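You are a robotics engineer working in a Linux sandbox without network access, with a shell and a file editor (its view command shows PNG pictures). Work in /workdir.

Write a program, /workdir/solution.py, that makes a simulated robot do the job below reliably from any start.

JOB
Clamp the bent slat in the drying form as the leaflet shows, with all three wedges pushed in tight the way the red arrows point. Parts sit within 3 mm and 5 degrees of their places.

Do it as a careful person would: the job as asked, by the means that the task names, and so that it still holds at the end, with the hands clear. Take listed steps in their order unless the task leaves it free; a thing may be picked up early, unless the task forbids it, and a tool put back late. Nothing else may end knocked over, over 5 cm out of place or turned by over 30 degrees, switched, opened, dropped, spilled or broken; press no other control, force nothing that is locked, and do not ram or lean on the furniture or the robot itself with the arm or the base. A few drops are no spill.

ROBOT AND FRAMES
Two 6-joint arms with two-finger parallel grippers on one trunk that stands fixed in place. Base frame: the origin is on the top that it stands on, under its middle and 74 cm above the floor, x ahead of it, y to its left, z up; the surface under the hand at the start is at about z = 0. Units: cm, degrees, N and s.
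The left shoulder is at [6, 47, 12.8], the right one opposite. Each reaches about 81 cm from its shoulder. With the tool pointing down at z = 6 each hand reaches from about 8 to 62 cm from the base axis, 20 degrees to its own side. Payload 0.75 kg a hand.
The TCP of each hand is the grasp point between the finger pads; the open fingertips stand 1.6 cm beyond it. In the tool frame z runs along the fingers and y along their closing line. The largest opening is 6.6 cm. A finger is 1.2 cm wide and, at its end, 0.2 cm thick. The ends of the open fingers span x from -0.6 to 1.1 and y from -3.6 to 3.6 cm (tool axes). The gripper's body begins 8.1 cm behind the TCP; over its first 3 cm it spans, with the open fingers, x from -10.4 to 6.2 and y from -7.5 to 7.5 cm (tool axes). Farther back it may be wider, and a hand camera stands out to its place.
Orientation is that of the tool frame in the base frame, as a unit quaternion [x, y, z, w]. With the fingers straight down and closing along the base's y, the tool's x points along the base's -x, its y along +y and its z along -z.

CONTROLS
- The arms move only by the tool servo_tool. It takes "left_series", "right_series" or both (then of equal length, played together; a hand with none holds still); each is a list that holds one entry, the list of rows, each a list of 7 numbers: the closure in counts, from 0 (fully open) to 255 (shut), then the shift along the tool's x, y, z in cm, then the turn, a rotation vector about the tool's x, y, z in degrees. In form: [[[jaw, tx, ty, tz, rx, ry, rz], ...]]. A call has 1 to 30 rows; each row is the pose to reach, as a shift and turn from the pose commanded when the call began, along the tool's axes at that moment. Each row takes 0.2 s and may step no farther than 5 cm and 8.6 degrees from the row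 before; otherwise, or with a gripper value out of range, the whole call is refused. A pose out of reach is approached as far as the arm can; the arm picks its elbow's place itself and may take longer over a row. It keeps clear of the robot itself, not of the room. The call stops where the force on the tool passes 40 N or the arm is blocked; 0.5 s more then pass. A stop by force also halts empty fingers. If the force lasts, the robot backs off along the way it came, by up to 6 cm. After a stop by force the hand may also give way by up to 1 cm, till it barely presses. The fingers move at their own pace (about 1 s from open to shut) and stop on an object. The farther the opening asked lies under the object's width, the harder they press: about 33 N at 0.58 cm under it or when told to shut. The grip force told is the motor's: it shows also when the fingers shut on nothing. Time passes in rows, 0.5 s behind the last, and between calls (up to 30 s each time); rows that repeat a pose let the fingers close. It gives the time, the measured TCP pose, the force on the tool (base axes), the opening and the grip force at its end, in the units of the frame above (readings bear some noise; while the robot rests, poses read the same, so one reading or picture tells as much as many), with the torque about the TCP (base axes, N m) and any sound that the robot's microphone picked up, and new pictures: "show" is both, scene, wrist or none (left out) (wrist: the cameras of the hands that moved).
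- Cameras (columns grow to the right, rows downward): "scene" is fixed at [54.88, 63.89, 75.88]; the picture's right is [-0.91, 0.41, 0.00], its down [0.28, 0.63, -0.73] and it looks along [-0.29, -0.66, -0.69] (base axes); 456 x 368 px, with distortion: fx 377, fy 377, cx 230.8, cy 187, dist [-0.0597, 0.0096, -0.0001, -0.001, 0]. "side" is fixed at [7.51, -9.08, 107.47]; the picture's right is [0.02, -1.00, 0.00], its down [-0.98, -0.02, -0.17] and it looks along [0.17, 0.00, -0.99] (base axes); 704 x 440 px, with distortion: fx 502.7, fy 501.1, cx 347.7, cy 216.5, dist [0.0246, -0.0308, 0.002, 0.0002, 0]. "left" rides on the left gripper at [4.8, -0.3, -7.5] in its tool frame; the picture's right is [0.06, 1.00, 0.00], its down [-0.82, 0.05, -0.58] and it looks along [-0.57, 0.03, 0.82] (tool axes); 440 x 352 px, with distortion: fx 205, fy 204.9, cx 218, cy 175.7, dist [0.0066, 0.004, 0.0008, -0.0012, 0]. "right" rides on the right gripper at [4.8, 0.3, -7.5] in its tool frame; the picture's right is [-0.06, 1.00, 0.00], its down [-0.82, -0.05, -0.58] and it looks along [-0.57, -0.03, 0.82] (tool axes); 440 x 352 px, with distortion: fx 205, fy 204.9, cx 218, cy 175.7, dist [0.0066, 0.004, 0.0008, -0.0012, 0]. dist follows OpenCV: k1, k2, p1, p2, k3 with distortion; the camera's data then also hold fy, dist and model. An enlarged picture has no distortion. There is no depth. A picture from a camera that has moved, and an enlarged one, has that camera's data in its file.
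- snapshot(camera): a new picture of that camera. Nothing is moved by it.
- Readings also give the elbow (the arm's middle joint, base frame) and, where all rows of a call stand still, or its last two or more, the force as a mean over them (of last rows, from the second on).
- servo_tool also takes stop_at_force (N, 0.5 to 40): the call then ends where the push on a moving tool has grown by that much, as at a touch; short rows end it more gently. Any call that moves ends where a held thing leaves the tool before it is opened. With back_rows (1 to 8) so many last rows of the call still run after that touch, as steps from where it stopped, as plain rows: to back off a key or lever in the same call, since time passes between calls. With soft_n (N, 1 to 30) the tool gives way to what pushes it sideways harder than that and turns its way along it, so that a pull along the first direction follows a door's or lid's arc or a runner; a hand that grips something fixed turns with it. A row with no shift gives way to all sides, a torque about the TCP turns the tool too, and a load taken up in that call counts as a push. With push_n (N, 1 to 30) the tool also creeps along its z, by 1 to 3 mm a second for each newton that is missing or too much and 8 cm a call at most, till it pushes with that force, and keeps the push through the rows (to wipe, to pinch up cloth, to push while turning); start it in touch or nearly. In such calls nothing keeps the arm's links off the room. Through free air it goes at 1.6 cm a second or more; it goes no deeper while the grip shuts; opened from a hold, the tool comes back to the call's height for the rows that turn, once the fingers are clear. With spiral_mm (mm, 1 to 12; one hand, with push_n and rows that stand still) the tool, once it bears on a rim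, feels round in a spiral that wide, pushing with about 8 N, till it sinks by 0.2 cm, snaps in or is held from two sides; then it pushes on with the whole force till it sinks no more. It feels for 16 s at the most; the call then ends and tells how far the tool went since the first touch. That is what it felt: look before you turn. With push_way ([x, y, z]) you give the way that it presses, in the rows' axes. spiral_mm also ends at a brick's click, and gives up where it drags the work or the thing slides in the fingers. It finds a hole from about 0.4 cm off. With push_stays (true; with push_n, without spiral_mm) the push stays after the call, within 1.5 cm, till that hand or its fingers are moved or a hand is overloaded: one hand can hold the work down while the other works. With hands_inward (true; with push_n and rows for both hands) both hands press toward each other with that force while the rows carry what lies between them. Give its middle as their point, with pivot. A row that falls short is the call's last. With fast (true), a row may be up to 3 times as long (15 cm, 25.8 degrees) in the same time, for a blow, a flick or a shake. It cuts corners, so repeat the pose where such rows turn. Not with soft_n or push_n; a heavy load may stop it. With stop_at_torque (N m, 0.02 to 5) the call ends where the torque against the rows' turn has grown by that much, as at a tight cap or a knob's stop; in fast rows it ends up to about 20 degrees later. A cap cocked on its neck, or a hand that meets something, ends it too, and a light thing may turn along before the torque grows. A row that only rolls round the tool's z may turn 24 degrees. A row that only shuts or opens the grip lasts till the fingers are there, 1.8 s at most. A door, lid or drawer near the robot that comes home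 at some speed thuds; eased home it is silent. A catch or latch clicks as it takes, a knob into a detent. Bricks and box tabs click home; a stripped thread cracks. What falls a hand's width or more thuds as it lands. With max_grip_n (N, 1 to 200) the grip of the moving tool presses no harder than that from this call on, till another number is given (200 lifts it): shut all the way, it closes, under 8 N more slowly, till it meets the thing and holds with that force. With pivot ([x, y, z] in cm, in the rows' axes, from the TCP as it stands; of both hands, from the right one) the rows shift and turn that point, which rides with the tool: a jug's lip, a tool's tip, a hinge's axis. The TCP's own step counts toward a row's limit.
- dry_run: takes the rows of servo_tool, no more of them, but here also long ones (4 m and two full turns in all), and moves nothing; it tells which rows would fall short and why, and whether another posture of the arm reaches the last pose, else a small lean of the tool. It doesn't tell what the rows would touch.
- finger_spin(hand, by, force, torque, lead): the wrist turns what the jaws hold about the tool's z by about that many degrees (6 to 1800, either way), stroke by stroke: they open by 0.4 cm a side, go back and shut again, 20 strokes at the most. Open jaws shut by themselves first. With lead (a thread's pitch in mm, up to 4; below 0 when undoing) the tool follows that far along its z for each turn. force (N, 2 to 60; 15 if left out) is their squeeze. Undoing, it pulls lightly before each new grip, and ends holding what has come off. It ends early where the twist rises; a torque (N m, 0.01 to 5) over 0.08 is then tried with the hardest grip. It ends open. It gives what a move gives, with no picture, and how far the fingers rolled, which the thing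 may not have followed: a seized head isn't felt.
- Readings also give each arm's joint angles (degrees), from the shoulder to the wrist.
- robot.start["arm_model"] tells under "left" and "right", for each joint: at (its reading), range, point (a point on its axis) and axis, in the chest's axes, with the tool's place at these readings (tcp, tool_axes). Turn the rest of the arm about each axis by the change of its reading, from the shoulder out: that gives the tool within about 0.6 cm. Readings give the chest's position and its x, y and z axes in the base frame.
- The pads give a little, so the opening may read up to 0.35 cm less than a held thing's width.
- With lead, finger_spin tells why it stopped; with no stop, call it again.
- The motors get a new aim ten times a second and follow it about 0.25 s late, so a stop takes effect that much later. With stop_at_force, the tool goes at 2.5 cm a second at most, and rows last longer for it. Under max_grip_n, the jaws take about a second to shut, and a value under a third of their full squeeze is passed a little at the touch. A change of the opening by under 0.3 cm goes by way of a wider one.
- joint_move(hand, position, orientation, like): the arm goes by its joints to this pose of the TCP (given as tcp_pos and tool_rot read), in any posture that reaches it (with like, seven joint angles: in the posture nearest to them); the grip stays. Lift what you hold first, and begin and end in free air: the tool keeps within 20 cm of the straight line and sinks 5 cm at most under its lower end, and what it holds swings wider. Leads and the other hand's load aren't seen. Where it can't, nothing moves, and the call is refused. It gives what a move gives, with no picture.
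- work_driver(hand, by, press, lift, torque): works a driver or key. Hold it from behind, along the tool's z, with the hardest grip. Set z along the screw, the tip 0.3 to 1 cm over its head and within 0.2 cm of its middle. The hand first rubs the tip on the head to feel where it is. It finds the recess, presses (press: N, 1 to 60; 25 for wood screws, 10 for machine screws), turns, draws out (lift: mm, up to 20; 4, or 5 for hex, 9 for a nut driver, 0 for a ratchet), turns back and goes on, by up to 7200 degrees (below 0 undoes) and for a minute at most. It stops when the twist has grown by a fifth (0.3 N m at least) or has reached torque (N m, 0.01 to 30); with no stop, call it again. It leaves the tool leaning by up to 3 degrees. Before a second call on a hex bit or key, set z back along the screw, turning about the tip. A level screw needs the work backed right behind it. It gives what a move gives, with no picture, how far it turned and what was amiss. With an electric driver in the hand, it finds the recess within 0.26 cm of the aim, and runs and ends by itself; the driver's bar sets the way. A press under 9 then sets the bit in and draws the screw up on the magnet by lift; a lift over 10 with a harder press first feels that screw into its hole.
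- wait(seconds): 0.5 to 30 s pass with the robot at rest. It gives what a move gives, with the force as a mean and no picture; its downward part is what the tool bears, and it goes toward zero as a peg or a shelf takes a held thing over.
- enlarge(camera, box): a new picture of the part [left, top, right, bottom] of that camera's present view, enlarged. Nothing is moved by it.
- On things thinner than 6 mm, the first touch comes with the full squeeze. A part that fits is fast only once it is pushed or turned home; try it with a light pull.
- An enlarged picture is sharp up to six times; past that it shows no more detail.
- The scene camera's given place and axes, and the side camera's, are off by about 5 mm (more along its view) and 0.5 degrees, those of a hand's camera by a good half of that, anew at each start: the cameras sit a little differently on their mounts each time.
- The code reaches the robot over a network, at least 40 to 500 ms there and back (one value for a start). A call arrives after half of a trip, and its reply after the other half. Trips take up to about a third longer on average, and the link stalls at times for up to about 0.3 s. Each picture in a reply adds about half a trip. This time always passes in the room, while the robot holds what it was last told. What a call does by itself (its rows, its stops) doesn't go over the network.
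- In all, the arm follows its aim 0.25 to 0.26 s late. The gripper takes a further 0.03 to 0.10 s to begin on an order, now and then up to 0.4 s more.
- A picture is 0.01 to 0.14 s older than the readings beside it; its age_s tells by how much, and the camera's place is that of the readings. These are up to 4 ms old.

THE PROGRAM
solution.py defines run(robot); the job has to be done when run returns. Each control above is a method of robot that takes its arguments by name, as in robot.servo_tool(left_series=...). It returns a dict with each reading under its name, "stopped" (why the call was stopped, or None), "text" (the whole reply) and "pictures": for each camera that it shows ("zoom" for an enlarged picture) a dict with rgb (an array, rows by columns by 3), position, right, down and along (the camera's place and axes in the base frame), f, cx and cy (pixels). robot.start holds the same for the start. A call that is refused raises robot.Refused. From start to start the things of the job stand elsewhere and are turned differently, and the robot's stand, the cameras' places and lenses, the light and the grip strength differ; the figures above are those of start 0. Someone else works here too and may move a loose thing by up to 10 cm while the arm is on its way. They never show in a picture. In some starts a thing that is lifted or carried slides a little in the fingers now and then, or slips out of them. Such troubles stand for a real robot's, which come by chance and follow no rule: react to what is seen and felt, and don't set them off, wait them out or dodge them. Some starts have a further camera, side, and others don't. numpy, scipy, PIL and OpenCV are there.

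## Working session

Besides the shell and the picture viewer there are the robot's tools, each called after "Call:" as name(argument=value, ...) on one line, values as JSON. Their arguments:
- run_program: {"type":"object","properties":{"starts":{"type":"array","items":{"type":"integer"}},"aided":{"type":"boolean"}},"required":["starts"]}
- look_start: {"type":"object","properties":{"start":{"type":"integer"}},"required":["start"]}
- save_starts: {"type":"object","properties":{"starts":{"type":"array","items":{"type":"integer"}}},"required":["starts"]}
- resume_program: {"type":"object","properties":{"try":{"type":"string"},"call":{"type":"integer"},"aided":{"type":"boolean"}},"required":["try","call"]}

Start 0 reads:
time_s: 0.0
left_tcp_pos: [28.71, 2.58, 23.36]
left_tool_rot: [0.003, 1.0, 0.008, -0.005]
left_contact_force: [0.5, 0.8, -1.6]
left_ft_torque: [-0.01, -0.01, 0.01]
left_grip_width: 6.6
left_grasp_force: 0.1
left_joint angles: [62.9, 33.7, 0.0, 39.1, 0.1, 108.3, 62.6]
left_elbow: [15.84, 27.94, 34.69]
right_tcp_pos: [31.73, -33.55, 31.23]
right_tool_rot: [0.0, 1.0, -0.003, -0.005]
right_contact_force: [0.7, -0.2, -0.3]
right_ft_torque: [0.02, 0.03, 0.03]
right_grip_width: 6.58
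right_grasp_force: 0.0
right_joint angles: [27.6, -10.6, 0.0, 85.5, 0.0, 105.8, 27.5]
right_elbow: [6.45, -47.07, 43.65]
chest position: [-0.02, 0.01, 12.81]
chest axes: [[1.0, -0.0002, 0.0], [0.0002, 1.0, 0.0], [0.0, 0.0, 1.0]]
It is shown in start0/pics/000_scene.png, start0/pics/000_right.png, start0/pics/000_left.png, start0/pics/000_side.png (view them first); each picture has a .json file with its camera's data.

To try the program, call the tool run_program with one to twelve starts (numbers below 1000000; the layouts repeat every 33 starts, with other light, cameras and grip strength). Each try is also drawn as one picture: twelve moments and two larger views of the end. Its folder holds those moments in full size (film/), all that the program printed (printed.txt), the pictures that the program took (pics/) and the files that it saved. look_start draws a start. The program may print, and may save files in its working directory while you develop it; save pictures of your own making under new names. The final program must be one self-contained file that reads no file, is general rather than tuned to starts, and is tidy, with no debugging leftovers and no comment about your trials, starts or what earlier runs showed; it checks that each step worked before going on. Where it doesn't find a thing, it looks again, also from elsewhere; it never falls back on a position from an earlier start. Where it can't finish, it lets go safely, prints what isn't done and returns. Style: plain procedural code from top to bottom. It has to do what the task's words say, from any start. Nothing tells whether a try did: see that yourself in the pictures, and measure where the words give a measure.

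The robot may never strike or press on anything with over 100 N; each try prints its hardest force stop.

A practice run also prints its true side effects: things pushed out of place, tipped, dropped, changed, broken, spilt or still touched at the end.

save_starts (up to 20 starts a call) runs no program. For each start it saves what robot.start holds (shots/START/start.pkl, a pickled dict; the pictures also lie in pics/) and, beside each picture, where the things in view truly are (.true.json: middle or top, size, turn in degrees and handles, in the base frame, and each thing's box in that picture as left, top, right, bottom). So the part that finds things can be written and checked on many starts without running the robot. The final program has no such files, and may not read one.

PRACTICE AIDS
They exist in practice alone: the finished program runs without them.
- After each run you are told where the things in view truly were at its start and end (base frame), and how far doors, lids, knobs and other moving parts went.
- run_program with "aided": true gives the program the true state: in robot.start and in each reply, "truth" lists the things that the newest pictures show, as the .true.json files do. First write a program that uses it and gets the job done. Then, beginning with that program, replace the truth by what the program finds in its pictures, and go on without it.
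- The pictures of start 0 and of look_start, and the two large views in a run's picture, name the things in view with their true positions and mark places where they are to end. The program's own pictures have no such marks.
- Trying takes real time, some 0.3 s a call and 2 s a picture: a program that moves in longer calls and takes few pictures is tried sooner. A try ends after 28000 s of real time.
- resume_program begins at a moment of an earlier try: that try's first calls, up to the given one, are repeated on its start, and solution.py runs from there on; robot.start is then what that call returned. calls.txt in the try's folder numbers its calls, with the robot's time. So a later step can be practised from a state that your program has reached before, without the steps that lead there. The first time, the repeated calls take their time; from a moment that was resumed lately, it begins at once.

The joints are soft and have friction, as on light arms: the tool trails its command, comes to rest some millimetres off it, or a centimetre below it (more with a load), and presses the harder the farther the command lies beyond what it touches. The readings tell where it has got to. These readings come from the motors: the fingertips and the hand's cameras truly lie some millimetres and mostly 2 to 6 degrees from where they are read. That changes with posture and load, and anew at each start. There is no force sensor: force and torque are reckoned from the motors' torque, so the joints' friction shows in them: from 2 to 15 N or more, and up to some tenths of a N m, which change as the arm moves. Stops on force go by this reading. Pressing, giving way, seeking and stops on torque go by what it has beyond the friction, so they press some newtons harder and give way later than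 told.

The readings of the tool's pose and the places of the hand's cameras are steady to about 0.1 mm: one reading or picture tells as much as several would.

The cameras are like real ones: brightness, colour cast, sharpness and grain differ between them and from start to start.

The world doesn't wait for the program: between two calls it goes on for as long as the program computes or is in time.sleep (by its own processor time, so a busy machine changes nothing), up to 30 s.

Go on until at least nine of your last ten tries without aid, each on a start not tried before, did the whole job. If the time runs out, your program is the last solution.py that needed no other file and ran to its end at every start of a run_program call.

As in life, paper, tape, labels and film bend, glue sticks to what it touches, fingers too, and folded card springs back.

```bash
cd /workdir; ls -laR . | head -50; cat start0/pics/*.json
```

```text
.:
total 16
drwxr-xr-x  4 agent agent 4096 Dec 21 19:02 .
drwxr-xr-x 22 root  root  4096 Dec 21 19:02 ..
drwxr-xr-x  2 agent agent 4096 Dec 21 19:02 pics
drwxr-xr-x  3 agent agent 4096 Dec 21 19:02 start0

./pics:
total 8
drwxr-xr-x 2 agent agent 4096 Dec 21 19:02 .
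drwxr-xr-x 4 agent agent 4096 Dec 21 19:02 ..

./start0:
total 12
drwxr-xr-x 3 agent agent 4096 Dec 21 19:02 .
drwxr-xr-x 4 agent agent 4096 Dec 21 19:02 ..
drwxr-xr-x 2 agent agent 4096 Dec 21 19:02 pics

./start0/pics:
total 1168
drwxr-xr-x 2 agent agent   4096 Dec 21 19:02 .
drwxr-xr-x 3 agent agent   4096 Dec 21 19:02 ..
-rw-r--r-- 1 agent agent    271 Jan  1  1970 000_left.json
-rw-r--r-- 1 agent agent 206524 Jan  1  1970 000_left.png
-rw-r--r-- 1 agent agent    275 Jan  1  1970 000_right.json
-rw-r--r-- 1 agent agent 202123 Jan  1  1970 000_right.png
-rw-r--r-- 1 agent agent    273 Jan  1  1970 000_scene.json
-rw-r--r-- 1 agent agent 291164 Jan  1  1970 000_scene.png
-rw-r--r-- 1 agent agent    269 Jan  1  1970 000_side.json
-rw-r--r-- 1 agent agent 458939 Jan  1  1970 000_side.png
{"position": [24.08, 2.24, 30.89], "right": [-0.0546, 0.9984, 0.0172], "down": [0.8223, 0.0352, 0.5681], "along": [0.5665, 0.0452, -0.8228], "f": 205.0, "cx": 218.0, "cy": 175.7, "fy": 204.9, "dist": [0.0066, 0.004, 0.0008, -0.0012, 0], "model": "radial", "age_s": 0.127}{"position": [26.96, -33.28, 38.84], "right": [0.0595, 0.9982, -0.0046], "down": [0.8227, -0.0464, 0.5665], "along": [0.5653, -0.0375, -0.8241], "f": 205.0, "cx": 218.0, "cy": 175.7, "fy": 204.9, "dist": [0.0066, 0.004, 0.0008, -0.0012, 0], "model": "radial", "age_s": 0.138}{"position": [54.88, 63.89, 75.88], "right": [-0.914, 0.4058, 0.0], "down": [0.2794, 0.6294, -0.7251], "along": [-0.2942, -0.6627, -0.6887], "f": 377.0, "cx": 230.8, "cy": 187.0, "fy": 377.0, "dist": [-0.0597, 0.0096, -0.0001, -0.001, 0], "model": "radial", "age_s": 0.119}{"position": [7.51, -9.08, 107.47], "right": [0.0242, -0.9997, 0.0], "down": [-0.985, -0.0239, -0.171], "along": [0.171, 0.0041, -0.9853], "f": 502.7, "cx": 347.7, "cy": 216.5, "fy":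 501.1, "dist": [0.0246, -0.0308, 0.002, 0.0002, 0], "model": "radial", "age_s": 0.126}
```

View /workdir/start0/pics/000_scene.png

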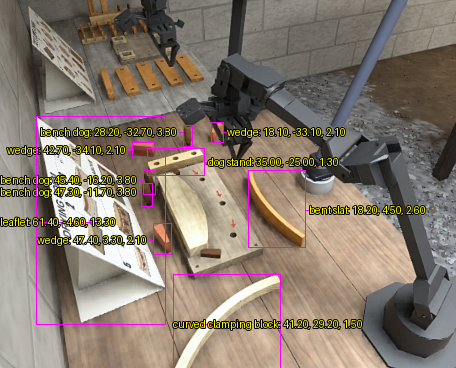

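View /workdir/start0/pics/000_side.png

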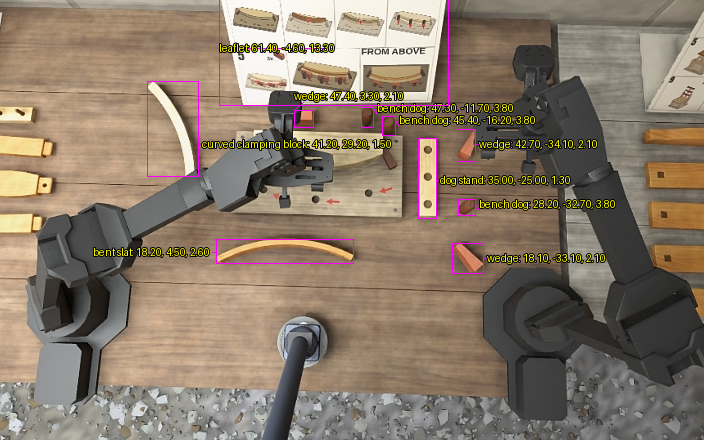

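View /workdir/start0/pics/000_left.png

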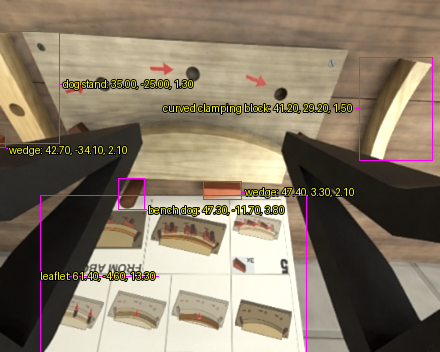

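View /workdir/start0/pics/000_right.png

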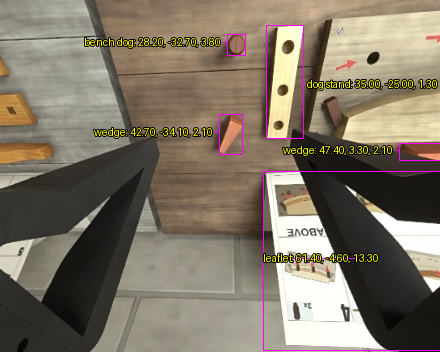

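```bash
cd /workdir; cat > solution.py <<'EOF'
import pickle
def run(robot):
    print({k:v for k,v in robot.start.items() if k not in('pictures',)})
    r=robot.enlarge(camera='side', box=[215,0,455,110])
    print(r['text'])
    print({k:(v if k!='rgb' else v.shape) for k,v in r['pictures']['zoom'].items()})
    robot.enlarge(camera='side', box=[225,40,345,110])
    robot.enlarge(camera='side', box=[330,40,450,110])
    robot.enlarge(camera='side', box=[225,0,345,60])
    robot.enlarge(camera='side', box=[330,0,450,60])
    robot.enlarge(camera='left', box=[80,190,320,352])
    robot.enlarge(camera='scene', box=[130,130,290,290])
    robot.enlarge(camera='scene', box=[30,110,170,330])
EOF
nproc; free -g; python3 -c "import cv2, scipy, numpy; print(cv2.__version__, scipy.__version__, numpy.__version__)"; pip list 2>/dev/null
```

```text
2
               total        used        free      shared  buff/cache   available
Mem:               3           0           3           0           0           3
Swap:              0           0           0
4.12.0 1.16.1 2.3.5
```

Call:
run_program(starts=[0], aided=true)

```text
start 0: the program ran to its end; ended at 3 s after 8 calls; force stops 0; side effects: none; picture: runs/001_start0/film.png
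truly, at the start (base frame, cm): bent slat middle [18.2, 4.5, 2.6], turned 92.0 degrees; curved clamping block middle [41.2, 29.2, 1.5], turned 21.0 degrees; bench dog middle [45.4, -16.2, 3.8], turned 171.0 degrees; wedge middle [18.1, -33.1, 2.1], turned -138.0 degrees; bench dog middle [28.2, -32.7, 3.8], turned 45.0 degrees; wedge middle [42.7, -34.1, 2.1], turned 153.0 degrees; bench dog middle [47.3, -11.7, 3.8], turned 113.0 degrees; wedge middle [47.4, 3.3, 2.1], turned -85.0 degrees; dog stand middle [35.0, -25.0, 1.3], turned -90.0 degrees; leaflet middle [61.4, -4.6, 13.3], turned -88.0 degrees
truly, at the end (base frame, cm): bent slat middle [18.2, 4.5, 2.6], turned 92.0 degrees; curved clamping block middle [41.2, 29.2, 1.5], turned 21.0 degrees; bench dog middle [45.4, -16.2, 3.8], turned 171.0 degrees; wedge middle [18.1, -33.1, 2.1], turned -138.0 degrees; bench dog middle [28.2, -32.7, 3.8], turned 45.0 degrees; wedge middle [42.7, -34.1, 2.1], turned 153.0 degrees; bench dog middle [47.3, -11.7, 3.8], turned 113.0 degrees; wedge middle [47.4, 3.3, 2.1], turned -85.0 degrees; dog stand middle [35.0, -25.0, 1.3], turned -90.0 degrees; leaflet middle [61.4, -4.6, 13.3], turned -88.0 degrees
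p_z': [0.0, 4.2]}, {'name': 'bench dog', 'centre': [28.2, -32.7, 3.8], 'size': [2.4, 2.4, 7.6], 'yaw': 45.0, 'tilt': 0, 'foot_top_z': [0.0, 7.6]}, {'name': 'wedge', 'centre': [42.7, -34.1, 2.1], 'size': [6.4, 2.4, 4.2], 'yaw': 153.0, 'tilt': 0, 'foot_top_z': [0.0, 4.2]}, {'name': 'bench dog', 'centre': [47.3, -11.7, 3.8], 'size': [2.4, 2.4, 7.6], 'yaw': 113.0, 'tilt': 0, 'foot_top_z': [0.0, 7.6]}, {'name': 'wedge', 'centre': [47.4, 3.3, 2.1], 'size': [6.4, 2.4, 4.2], 'yaw': -85.0, 'tilt': 0, 'foot_top_z': [0.0, 4.2]}, {'name': 'dog stand', 'centre': [35.0, -25.0, 1.3], 'size': [3.6, 17.0, 2.6], 'yaw': -90.0, 'tilt': 0, 'foot_top_z': [0.0, 2.6]}, {'name': 'leaflet', 'centre': [61.4, -4.6, 13.3], 'size': [42.0, 19.3, 26.5], 'yaw': -88.0, 'tilt': 0, 'foot_top_z': [0.0, 26.5]}], 'arm_model': {'left': {'at': [62.89, 33.69, 0.0, 39.07, 0.07, 108.27, 62.58], 'range': [[-175.0, 175.0], [-104.0, 70.0], [0.0, 0.0], [2.0, 178.0], [-175.0, 175.0], [-105.0, 126.0], [-175.0, 175.0]], 'point': [[6.0, 47.0, -4.8], [6.0, 47.0, 0.0], [6.0, 47.0, 0.0], [15.84, 27.78, 21.66], [24.55, 10.77, 27.59], [28.9, 2.27, 30.55], [28.8, 2.43, 20.08]], 'axis': [[0.0, 0.0, -1.0], [0.8901, 0.4557, 0.0], [0.0, 0.0, 0.0], [0.8901, 0.4557, 0.0], [-0.4353, 0.8501, -0.2963], [0.8903, 0.4554, -0.0012], [0.0092, -0.0155, 0.9998]], 'slides': [False, False, False, False, False, False, False], 'tcp': [28.72, 2.58, 10.58], 'tool_axes': [[-1.0, 0.0048, 0.0085], [0.005, 0.9999, 0.0154], [-0.0084, 0.0155, -0.9998]]}, 'right': {'at': [27.63, -10.6, 0.0, 85.49, 0.01, 105.8, 27.54], 'range': [[-175.0, 175.0], [-104.0, 70.0], [0.0, 0.0], [2.0, 178.0], [-175.0, 175.0], [-105.0, 126.0], [-175.0, 175.0]], 'point': [[6.0, -47.0, -4.8], [6.0, -47.0, 0.0], [6.0, -47.0, 0.0], [6.3, -46.84, 30.59], [23.4, -37.89, 35.8], [31.96, -33.41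, 38.4], [31.84, -33.47, 27.93]], 'axis': [[0.0, 0.0, 1.0], [-0.4638, 0.8859, 0.0], [0.0, 0.0, 0.0], [-0.4638, 0.8859, 0.0], [0.8553, 0.4478, 0.2606], [-0.4639, 0.8859, 0.0001], [-0.0108, -0.0056, -0.9999]], 'slides': [False, False, False, False, False, False, False], 'tcp': [31.75, -33.52, 18.43], 'tool_axes': [[-1.0, -0.0009, 0.01], [-0.0009, 1.0, -0.0055], [-0.01, -0.0055, -0.9999]]}}}
2.94 times; it has an f, cx and cy of its own
{'position': array([  7.51,  -9.08, 107.47]), 'right': array([ 0.0242, -0.9997,  0.    ]), 'down': array([-0.985 , -0.0239, -0.171 ]), 'along': array([ 0.171 ,  0.0041, -0.9853]), 'f': 1476.8, 'cx': 389.1, 'cy': 662.6, 'age_s': 0.13, 'rgb': (442, 704, 3)}
```

Call:
save_starts(starts=[0,1,2,3,4,5,6,7,8,9,10,11,12,13,14,15,16,17,18,19])

```text
shots/0: start.pkl, pics/000_scene.true.json, pics/000_right.true.json, pics/000_left.true.json, pics/000_side.true.json
shots/1: start.pkl, pics/000_scene.true.json, pics/000_right.true.json, pics/000_left.true.json, pics/000_side.true.json
shots/2: start.pkl, pics/000_scene.true.json, pics/000_right.true.json, pics/000_left.true.json, pics/000_side.true.json
shots/3: start.pkl, pics/000_scene.true.json, pics/000_right.true.json, pics/000_left.true.json, pics/000_side.true.json
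shots/4: start.pkl, pics/000_scene.true.json, pics/000_right.true.json, pics/000_left.true.json, pics/000_side.true.json
shots/5: start.pkl, pics/000_scene.true.json, pics/000_right.true.json, pics/000_left.true.json, pics/000_side.true.json
shots/6: start.pkl, pics/000_scene.true.json, pics/000_right.true.json, pics/000_left.true.json, pics/000_side.true.json
shots/7: start.pkl, pics/000_scene.true.json, pics/000_right.true.json, pics/000_left.true.json, pics/000_side.true.json
shots/8: start.pkl, pics/000_scene.true.json, pics/000_right.true.json, pics/000_left.true.json, pics/000_side.true.json
shots/9: start.pkl, pics/000_scene.true.json, pics/000_right.true.json, pics/000_left.true.json, pics/000_side.true.json
shots/10: start.pkl, pics/000_scene.true.json, pics/000_right.true.json, pics/000_left.true.json, pics/000_side.true.json
shots/11: start.pkl, pics/000_scene.true.json, pics/000_right.true.json, pics/000_left.true.json, pics/000_side.true.json
shots/12: start.pkl, pics/000_scene.true.json, pics/000_right.true.json, pics/000_left.true.json, pics/000_side.true.json
shots/13: start.pkl, pics/000_scene.true.json, pics/000_right.true.json, pics/000_left.true.json, pics/000_side.true.json
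shots/14: start.pkl, pics/000_scene.true.json, pics/000_right.true.json, pics/000_left.true.json, pics/000_side.true.json
shots/15: start.pkl, pics/000_scene.true.json, pics/000_right.true.json, pics/000_left.true.json, pics/000_side.true.json
shots/16: start.pkl, pics/000_scene.true.json, pics/000_right.true.json, pics/000_left.true.json, pics/000_side.true.json
shots/17: start.pkl, pics/000_scene.true.json, pics/000_right.true.json, pics/000_left.true.json, pics/000_side.true.json
shots/18: start.pkl, pics/000_scene.true.json, pics/000_right.true.json, pics/000_left.true.json, pics/000_side.true.json
shots/19: start.pkl, pics/000_scene.true.json, pics/000_right.true.json, pics/000_left.true.json, pics/000_side.true.json
```

```bash
cd /workdir; ls -R runs/001_start0 | head -60; ls -R shots/1; cat shots/1/pics/000_side.true.json; echo; cat runs/001_start0/printed.txt | head -c 5000; cat runs/001_start0/calls.txt
```

```text
runs/001_start0:
calls.txt
film
film.png
pics
printed.txt
solution.py

runs/001_start0/film:
00_0s.png
01_0s.png
02_0s.png
03_0s.png
04_0s.png
05_0s.png
06_3s.png
07_3s.png
08_3s.png
09_3s.png
10_3s.png
11_3s.png

runs/001_start0/pics:
000_left.json
000_left.png
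000_right.json
000_right.png
000_scene.json
000_scene.png
000_side.json
000_side.png
001_zoom.json
001_zoom.png
002_zoom.json
002_zoom.png
003_zoom.json
003_zoom.png
004_zoom.json
004_zoom.png
005_zoom.json
005_zoom.png
006_zoom.json
006_zoom.png
007_zoom.json
007_zoom.png
008_zoom.json
008_zoom.png
shots/1:
pics
start.pkl

shots/1/pics:
000_left.json
000_left.png
000_left.true.json
000_right.json
000_right.png
000_right.true.json
000_scene.json
000_scene.png
000_scene.true.json
000_side.json
000_side.png
000_side.true.json
{"time_s": 0.0, "things": [{"name": "bent slat", "centre": [30.4, 16.4, 2.6], "size": [28.4, 4.4, 5.2], "yaw": -162.0, "tilt": 0, "foot_top_z": [0.0, 5.2], "box": [317, 254, 401, 306]}, {"name": "curved clamping block", "centre": [32.4, 33.7, 1.5], "size": [30.2, 5.4, 3.0], "yaw": -8.0, "tilt": 0, "foot_top_z": [0.0, 3.0], "box": [317, 319, 436, 351]}, {"name": "bench dog", "centre": [48.5, -20.8, 1.2], "size": [2.4, 2.4, 7.6], "yaw": -89.0, "tilt": 90, "foot_top_z": [-0.2, 2.6], "box": [259, 211, 284, 221]}, {"name": "wedge", "centre": [21.7, -38.4, 2.1], "size": [6.4, 2.4, 4.2], "yaw": -46.0, "tilt": 0, "foot_top_z": [0.0, 4.2]}, {"name": "bench dog", "centre": [47.6, -30.3, 3.8], "size": [2.4, 2.4, 7.6], "yaw": -77.0, "tilt": 0, "foot_top_z": [0.0, 7.6], "box": [263, 180, 272, 201]}, {"name": "wedge", "centre": [21.1, -22.0, 2.1], "size": [6.4, 2.4, 4.2], "yaw": -100.0, "tilt": 0, "foot_top_z": [0.0, 4.2], "box": [349, 185, 357, 207]}, {"name": "bench dog", "centre": [47.5, -13.0, 3.8], "size": [2.4, 2.4, 7.6], "yaw": -175.0, "tilt": 0, "foot_top_z": [0.0, 7.6], "box": [274, 212, 284, 234]}, {"name": "wedge", "centre": [41.4, -45.1, 2.1], "size": [6.4, 2.4, 4.2], "yaw": -72.0, "tilt": 0, "foot_top_z": [0.0, 4.2], "box": [270, 157, 284, 177]}, {"name":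 "dog stand", "centre": [35.0, -35.0, 1.3], "size": [3.6, 17.0, 2.6], "yaw": -90.0, "tilt": 0, "foot_top_z": [0.0, 2.6], "box": [277, 173, 329, 193]}, {"name": "leaflet", "centre": [62.2, -12.7, 13.3], "size": [42.0, 19.3, 26.5], "yaw": -90.0, "tilt": 0, "foot_top_z": [0.0, 26.5], "box": [192, 134, 277, 298]}]}
{'stopped': None, 'text': 'time_s: 0.0\nleft_tcp_pos: [28.71, 2.58, 23.36]\nleft_tool_rot: [0.003, 1.0, 0.008, -0.005]\nleft_contact_force: [0.5, 0.8, -1.6]\nleft_ft_torque: [-0.01, -0.01, 0.01]\nleft_grip_width: 6.6\nleft_grasp_force: 0.1\nleft_joint angles: [62.9, 33.7, 0.0, 39.1, 0.1, 108.3, 62.6]\nleft_elbow: [15.84, 27.94, 34.69]\nright_tcp_pos: [31.73, -33.55, 31.23]\nright_tool_rot: [0.0, 1.0, -0.003, -0.005]\nright_contact_force: [0.7, -0.2, -0.3]\nright_ft_torque: [0.02, 0.03, 0.03]\nright_grip_width: 6.58\nright_grasp_force: 0.0\nright_joint angles: [27.6, -10.6, 0.0, 85.5, 0.0, 105.8, 27.5]\nright_elbow: [6.45, -47.07, 43.65]\nchest position: [-0.02, 0.01, 12.81]\nchest axes: [[1.0, -0.0002, 0.0], [0.0002, 1.0, 0.0], [0.0, 0.0, 1.0]]', 'time_s': 0.0, 'left_tcp_pos': [28.71, 2.58, 23.36], 'left_tool_rot': [0.003, 1.0, 0.008, -0.005], 'left_contact_force': [0.5, 0.8, -1.6], 'left_ft_torque': [-0.01, -0.01, 0.01], 'left_grip_width': 6.6, 'left_grasp_force': 0.1, 'left_joint angles': [62.9, 33.7, 0.0, 39.1, 0.1, 108.3, 62.6], 'left_elbow': [15.84, 27.94, 34.69], 'right_tcp_pos': [31.73, -33.55, 31.23], 'right_tool_rot': [0.0, 1.0, -0.003, -0.005], 'right_contact_force': [0.7, -0.2, -0.3], 'right_ft_torque': [0.02, 0.03, 0.03], 'right_grip_width': 6.58, 'right_grasp_force': 0.0, 'right_joint angles': [27.6, -10.6, 0.0, 85.5, 0.0, 105.8, 27.5], 'right_elbow': [6.45, -47.07, 43.65], 'chest position': [-0.02, 0.01, 12.81], 'chest axes': [[1.0, -0.0002, 0.0], [0.0002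, 1.0, 0.0], [0.0, 0.0, 1.0]], 'truth': [{'name': 'bent slat', 'centre': [18.2, 4.5, 2.6], 'size': [28.4, 4.4, 5.2], 'yaw': 92.0, 'tilt': 0, 'foot_top_z': [0.0, 5.2]}, {'name': 'curved clamping block', 'centre': [41.2, 29.2, 1.5], 'size': [30.2, 5.4, 3.0], 'yaw': 21.0, 'tilt': 0, 'foot_top_z': [0.0, 3.0]}, {'name': 'bench dog', 'centre': [45.4, -16.2, 3.8], 'size': [2.4, 2.4, 7.6], 'yaw': 171.0, 'tilt': 0, 'foot_top_z': [0.0, 7.6]}, {'name': 'wedge', 'centre': [18.1, -33.1, 2.1], 'size': [6.4, 2.4, 4.2], 'yaw': -138.0, 'tilt': 0, 'foot_top_z': [0.0, 4.2]}, {'name': 'bench dog', 'centre': [28.2, -32.7, 3.8], 'size': [2.4, 2.4, 7.6], 'yaw': 45.0, 'tilt': 0, 'foot_top_z': [0.0, 7.6]}, {'name': 'wedge', 'centre': [42.7, -34.1, 2.1], 'size': [6.4, 2.4, 4.2], 'yaw': 153.0, 'tilt': 0, 'foot_top_z': [0.0, 4.2]}, {'name': 'bench dog', 'centre': [47.3, -11.7, 3.8], 'size': [2.4, 2.4, 7.6], 'yaw': 113.0, 'tilt': 0, 'foot_top_z': [0.0, 7.6]}, {'name': 'wedge', 'centre': [47.4, 3.3, 2.1], 'size': [6.4, 2.4, 4.2], 'yaw': -85.0, 'tilt': 0, 'foot_top_z': [0.0, 4.2]}, {'name': 'dog stand', 'centre': [35.0, -25.0, 1.3], 'size': [3.6, 17.0, 2.6], 'yaw': -90.0, 'tilt': 0, 'foot_top_z': [0.0, 2.6]}, {'name': 'leaflet', 'centre': [61.4, -4.6, 13.3], 'size': [42.0, 19.3, 26.5], 'yaw': -88.0, 'tilt': 0, 'foot_top_z': [0.0, 26.5]}], 'arm_model': {'left': {'at': [62.89, 33.69, 0.0, 39.07, 0.07, 108.27, 62.58], 'range': [[-175.0, 175.0], [-104.0, 70.0], [0.0, 0.0], [2.0, 178.0], [-175.0, 175.0], [-105.0, 126.0], [-175.0, 175.0]], 'point': [[6.0, 47.0, -4.8], [6.0, 47.0, 0.0], [6.0, 47.0, 0.0], [15.84, 27.78, 21.66], [24.55, 10.77, 27.59], [28.9, 2.27, 30.55], [28.8, 2.43, 20.08]], 'axis': [[0.0, 0.0, -1.0], [0.8901, 0.4557, 0.0], [0.0, 0.0, 0.0], [0.8901, 0.4557, 0.0], [-0.4353, 0.8501, -0.2963],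 [0.8903, 0.4554, -0.0012], [0.0092, -0.0155, 0.9998]], 'slides': [False, False, False, False, False, False, False], 'tcp': [28.72, 2.58, 10.58], 'tool_axes': [[-1.0, 0.0048, 0.0085], [0.005, 0.9999, 0.0154], [-0.0084, 0.0155, -0.9998]]}, 'right': {'at': [27.63, -10.6, 0.0, 85.49, 0.01, 105.8, 27.54], 'range': [[-175.0, 175.0], [-104.0, 70.0], [0.0, 0.0], [2.0, 178.0], [-175.0, 175.0], [-105.0, 126.0], [-175.0, 175.0]], 'point': [[6.0, -47.0, -4.8], [6.0, -47.0, 0.0], [6.0, -47.0, 0.0], [6.3, -46.84, 30.59], [23.4, -37.89, 35.8], [31.96, -33.41, 38.4], [31.84, -33.47, 27.93]], 'axis': [[0.0, 0.0, 1.0], [-0.4638, 0.8859, 0.0], [0.0, 0.0, 0.0], [-0.4638, 0.8859, 0.0], [0.8553, 0.4478, 0.2606], [-0.4639, 0.8859, 0.0001], [-0.0108, -0.0056, -0.9999]], 'slides': [False, False, False, False, False, False, False], 'tcp': [31.75, -33.52, 18.43], 'tool_axes': [[-1.0, -0.0009, 0.01], [-0.0009, 1.0, -0.0055], [-0.01, -0.0055, -0.9999]]}}}
2.94 times; it has an f, cx and cy of its own
{'position': array([  7.51,  -9.08, 107.47]), 'right': array([ 0.0242, -0.9997,  0.    ]), 'down': array([-0.985 , -0.0239, -0.171 ]), 'along': array([ 0.171 ,  0.0041, -0.9853]), 'f': 1476.8, 'cx': 389.1, 'cy': 662.6, 'age_s': 0.13, 'rgb': (442, 704, 3)}
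1 0.2 s enlarge
2 0.6 s enlarge
3 1.0 s enlarge
4 1.4 s enlarge
5 1.8 s enlarge
6 2.2 s enlarge
7 2.6 s enlarge
8 3.0 s enlarge
```

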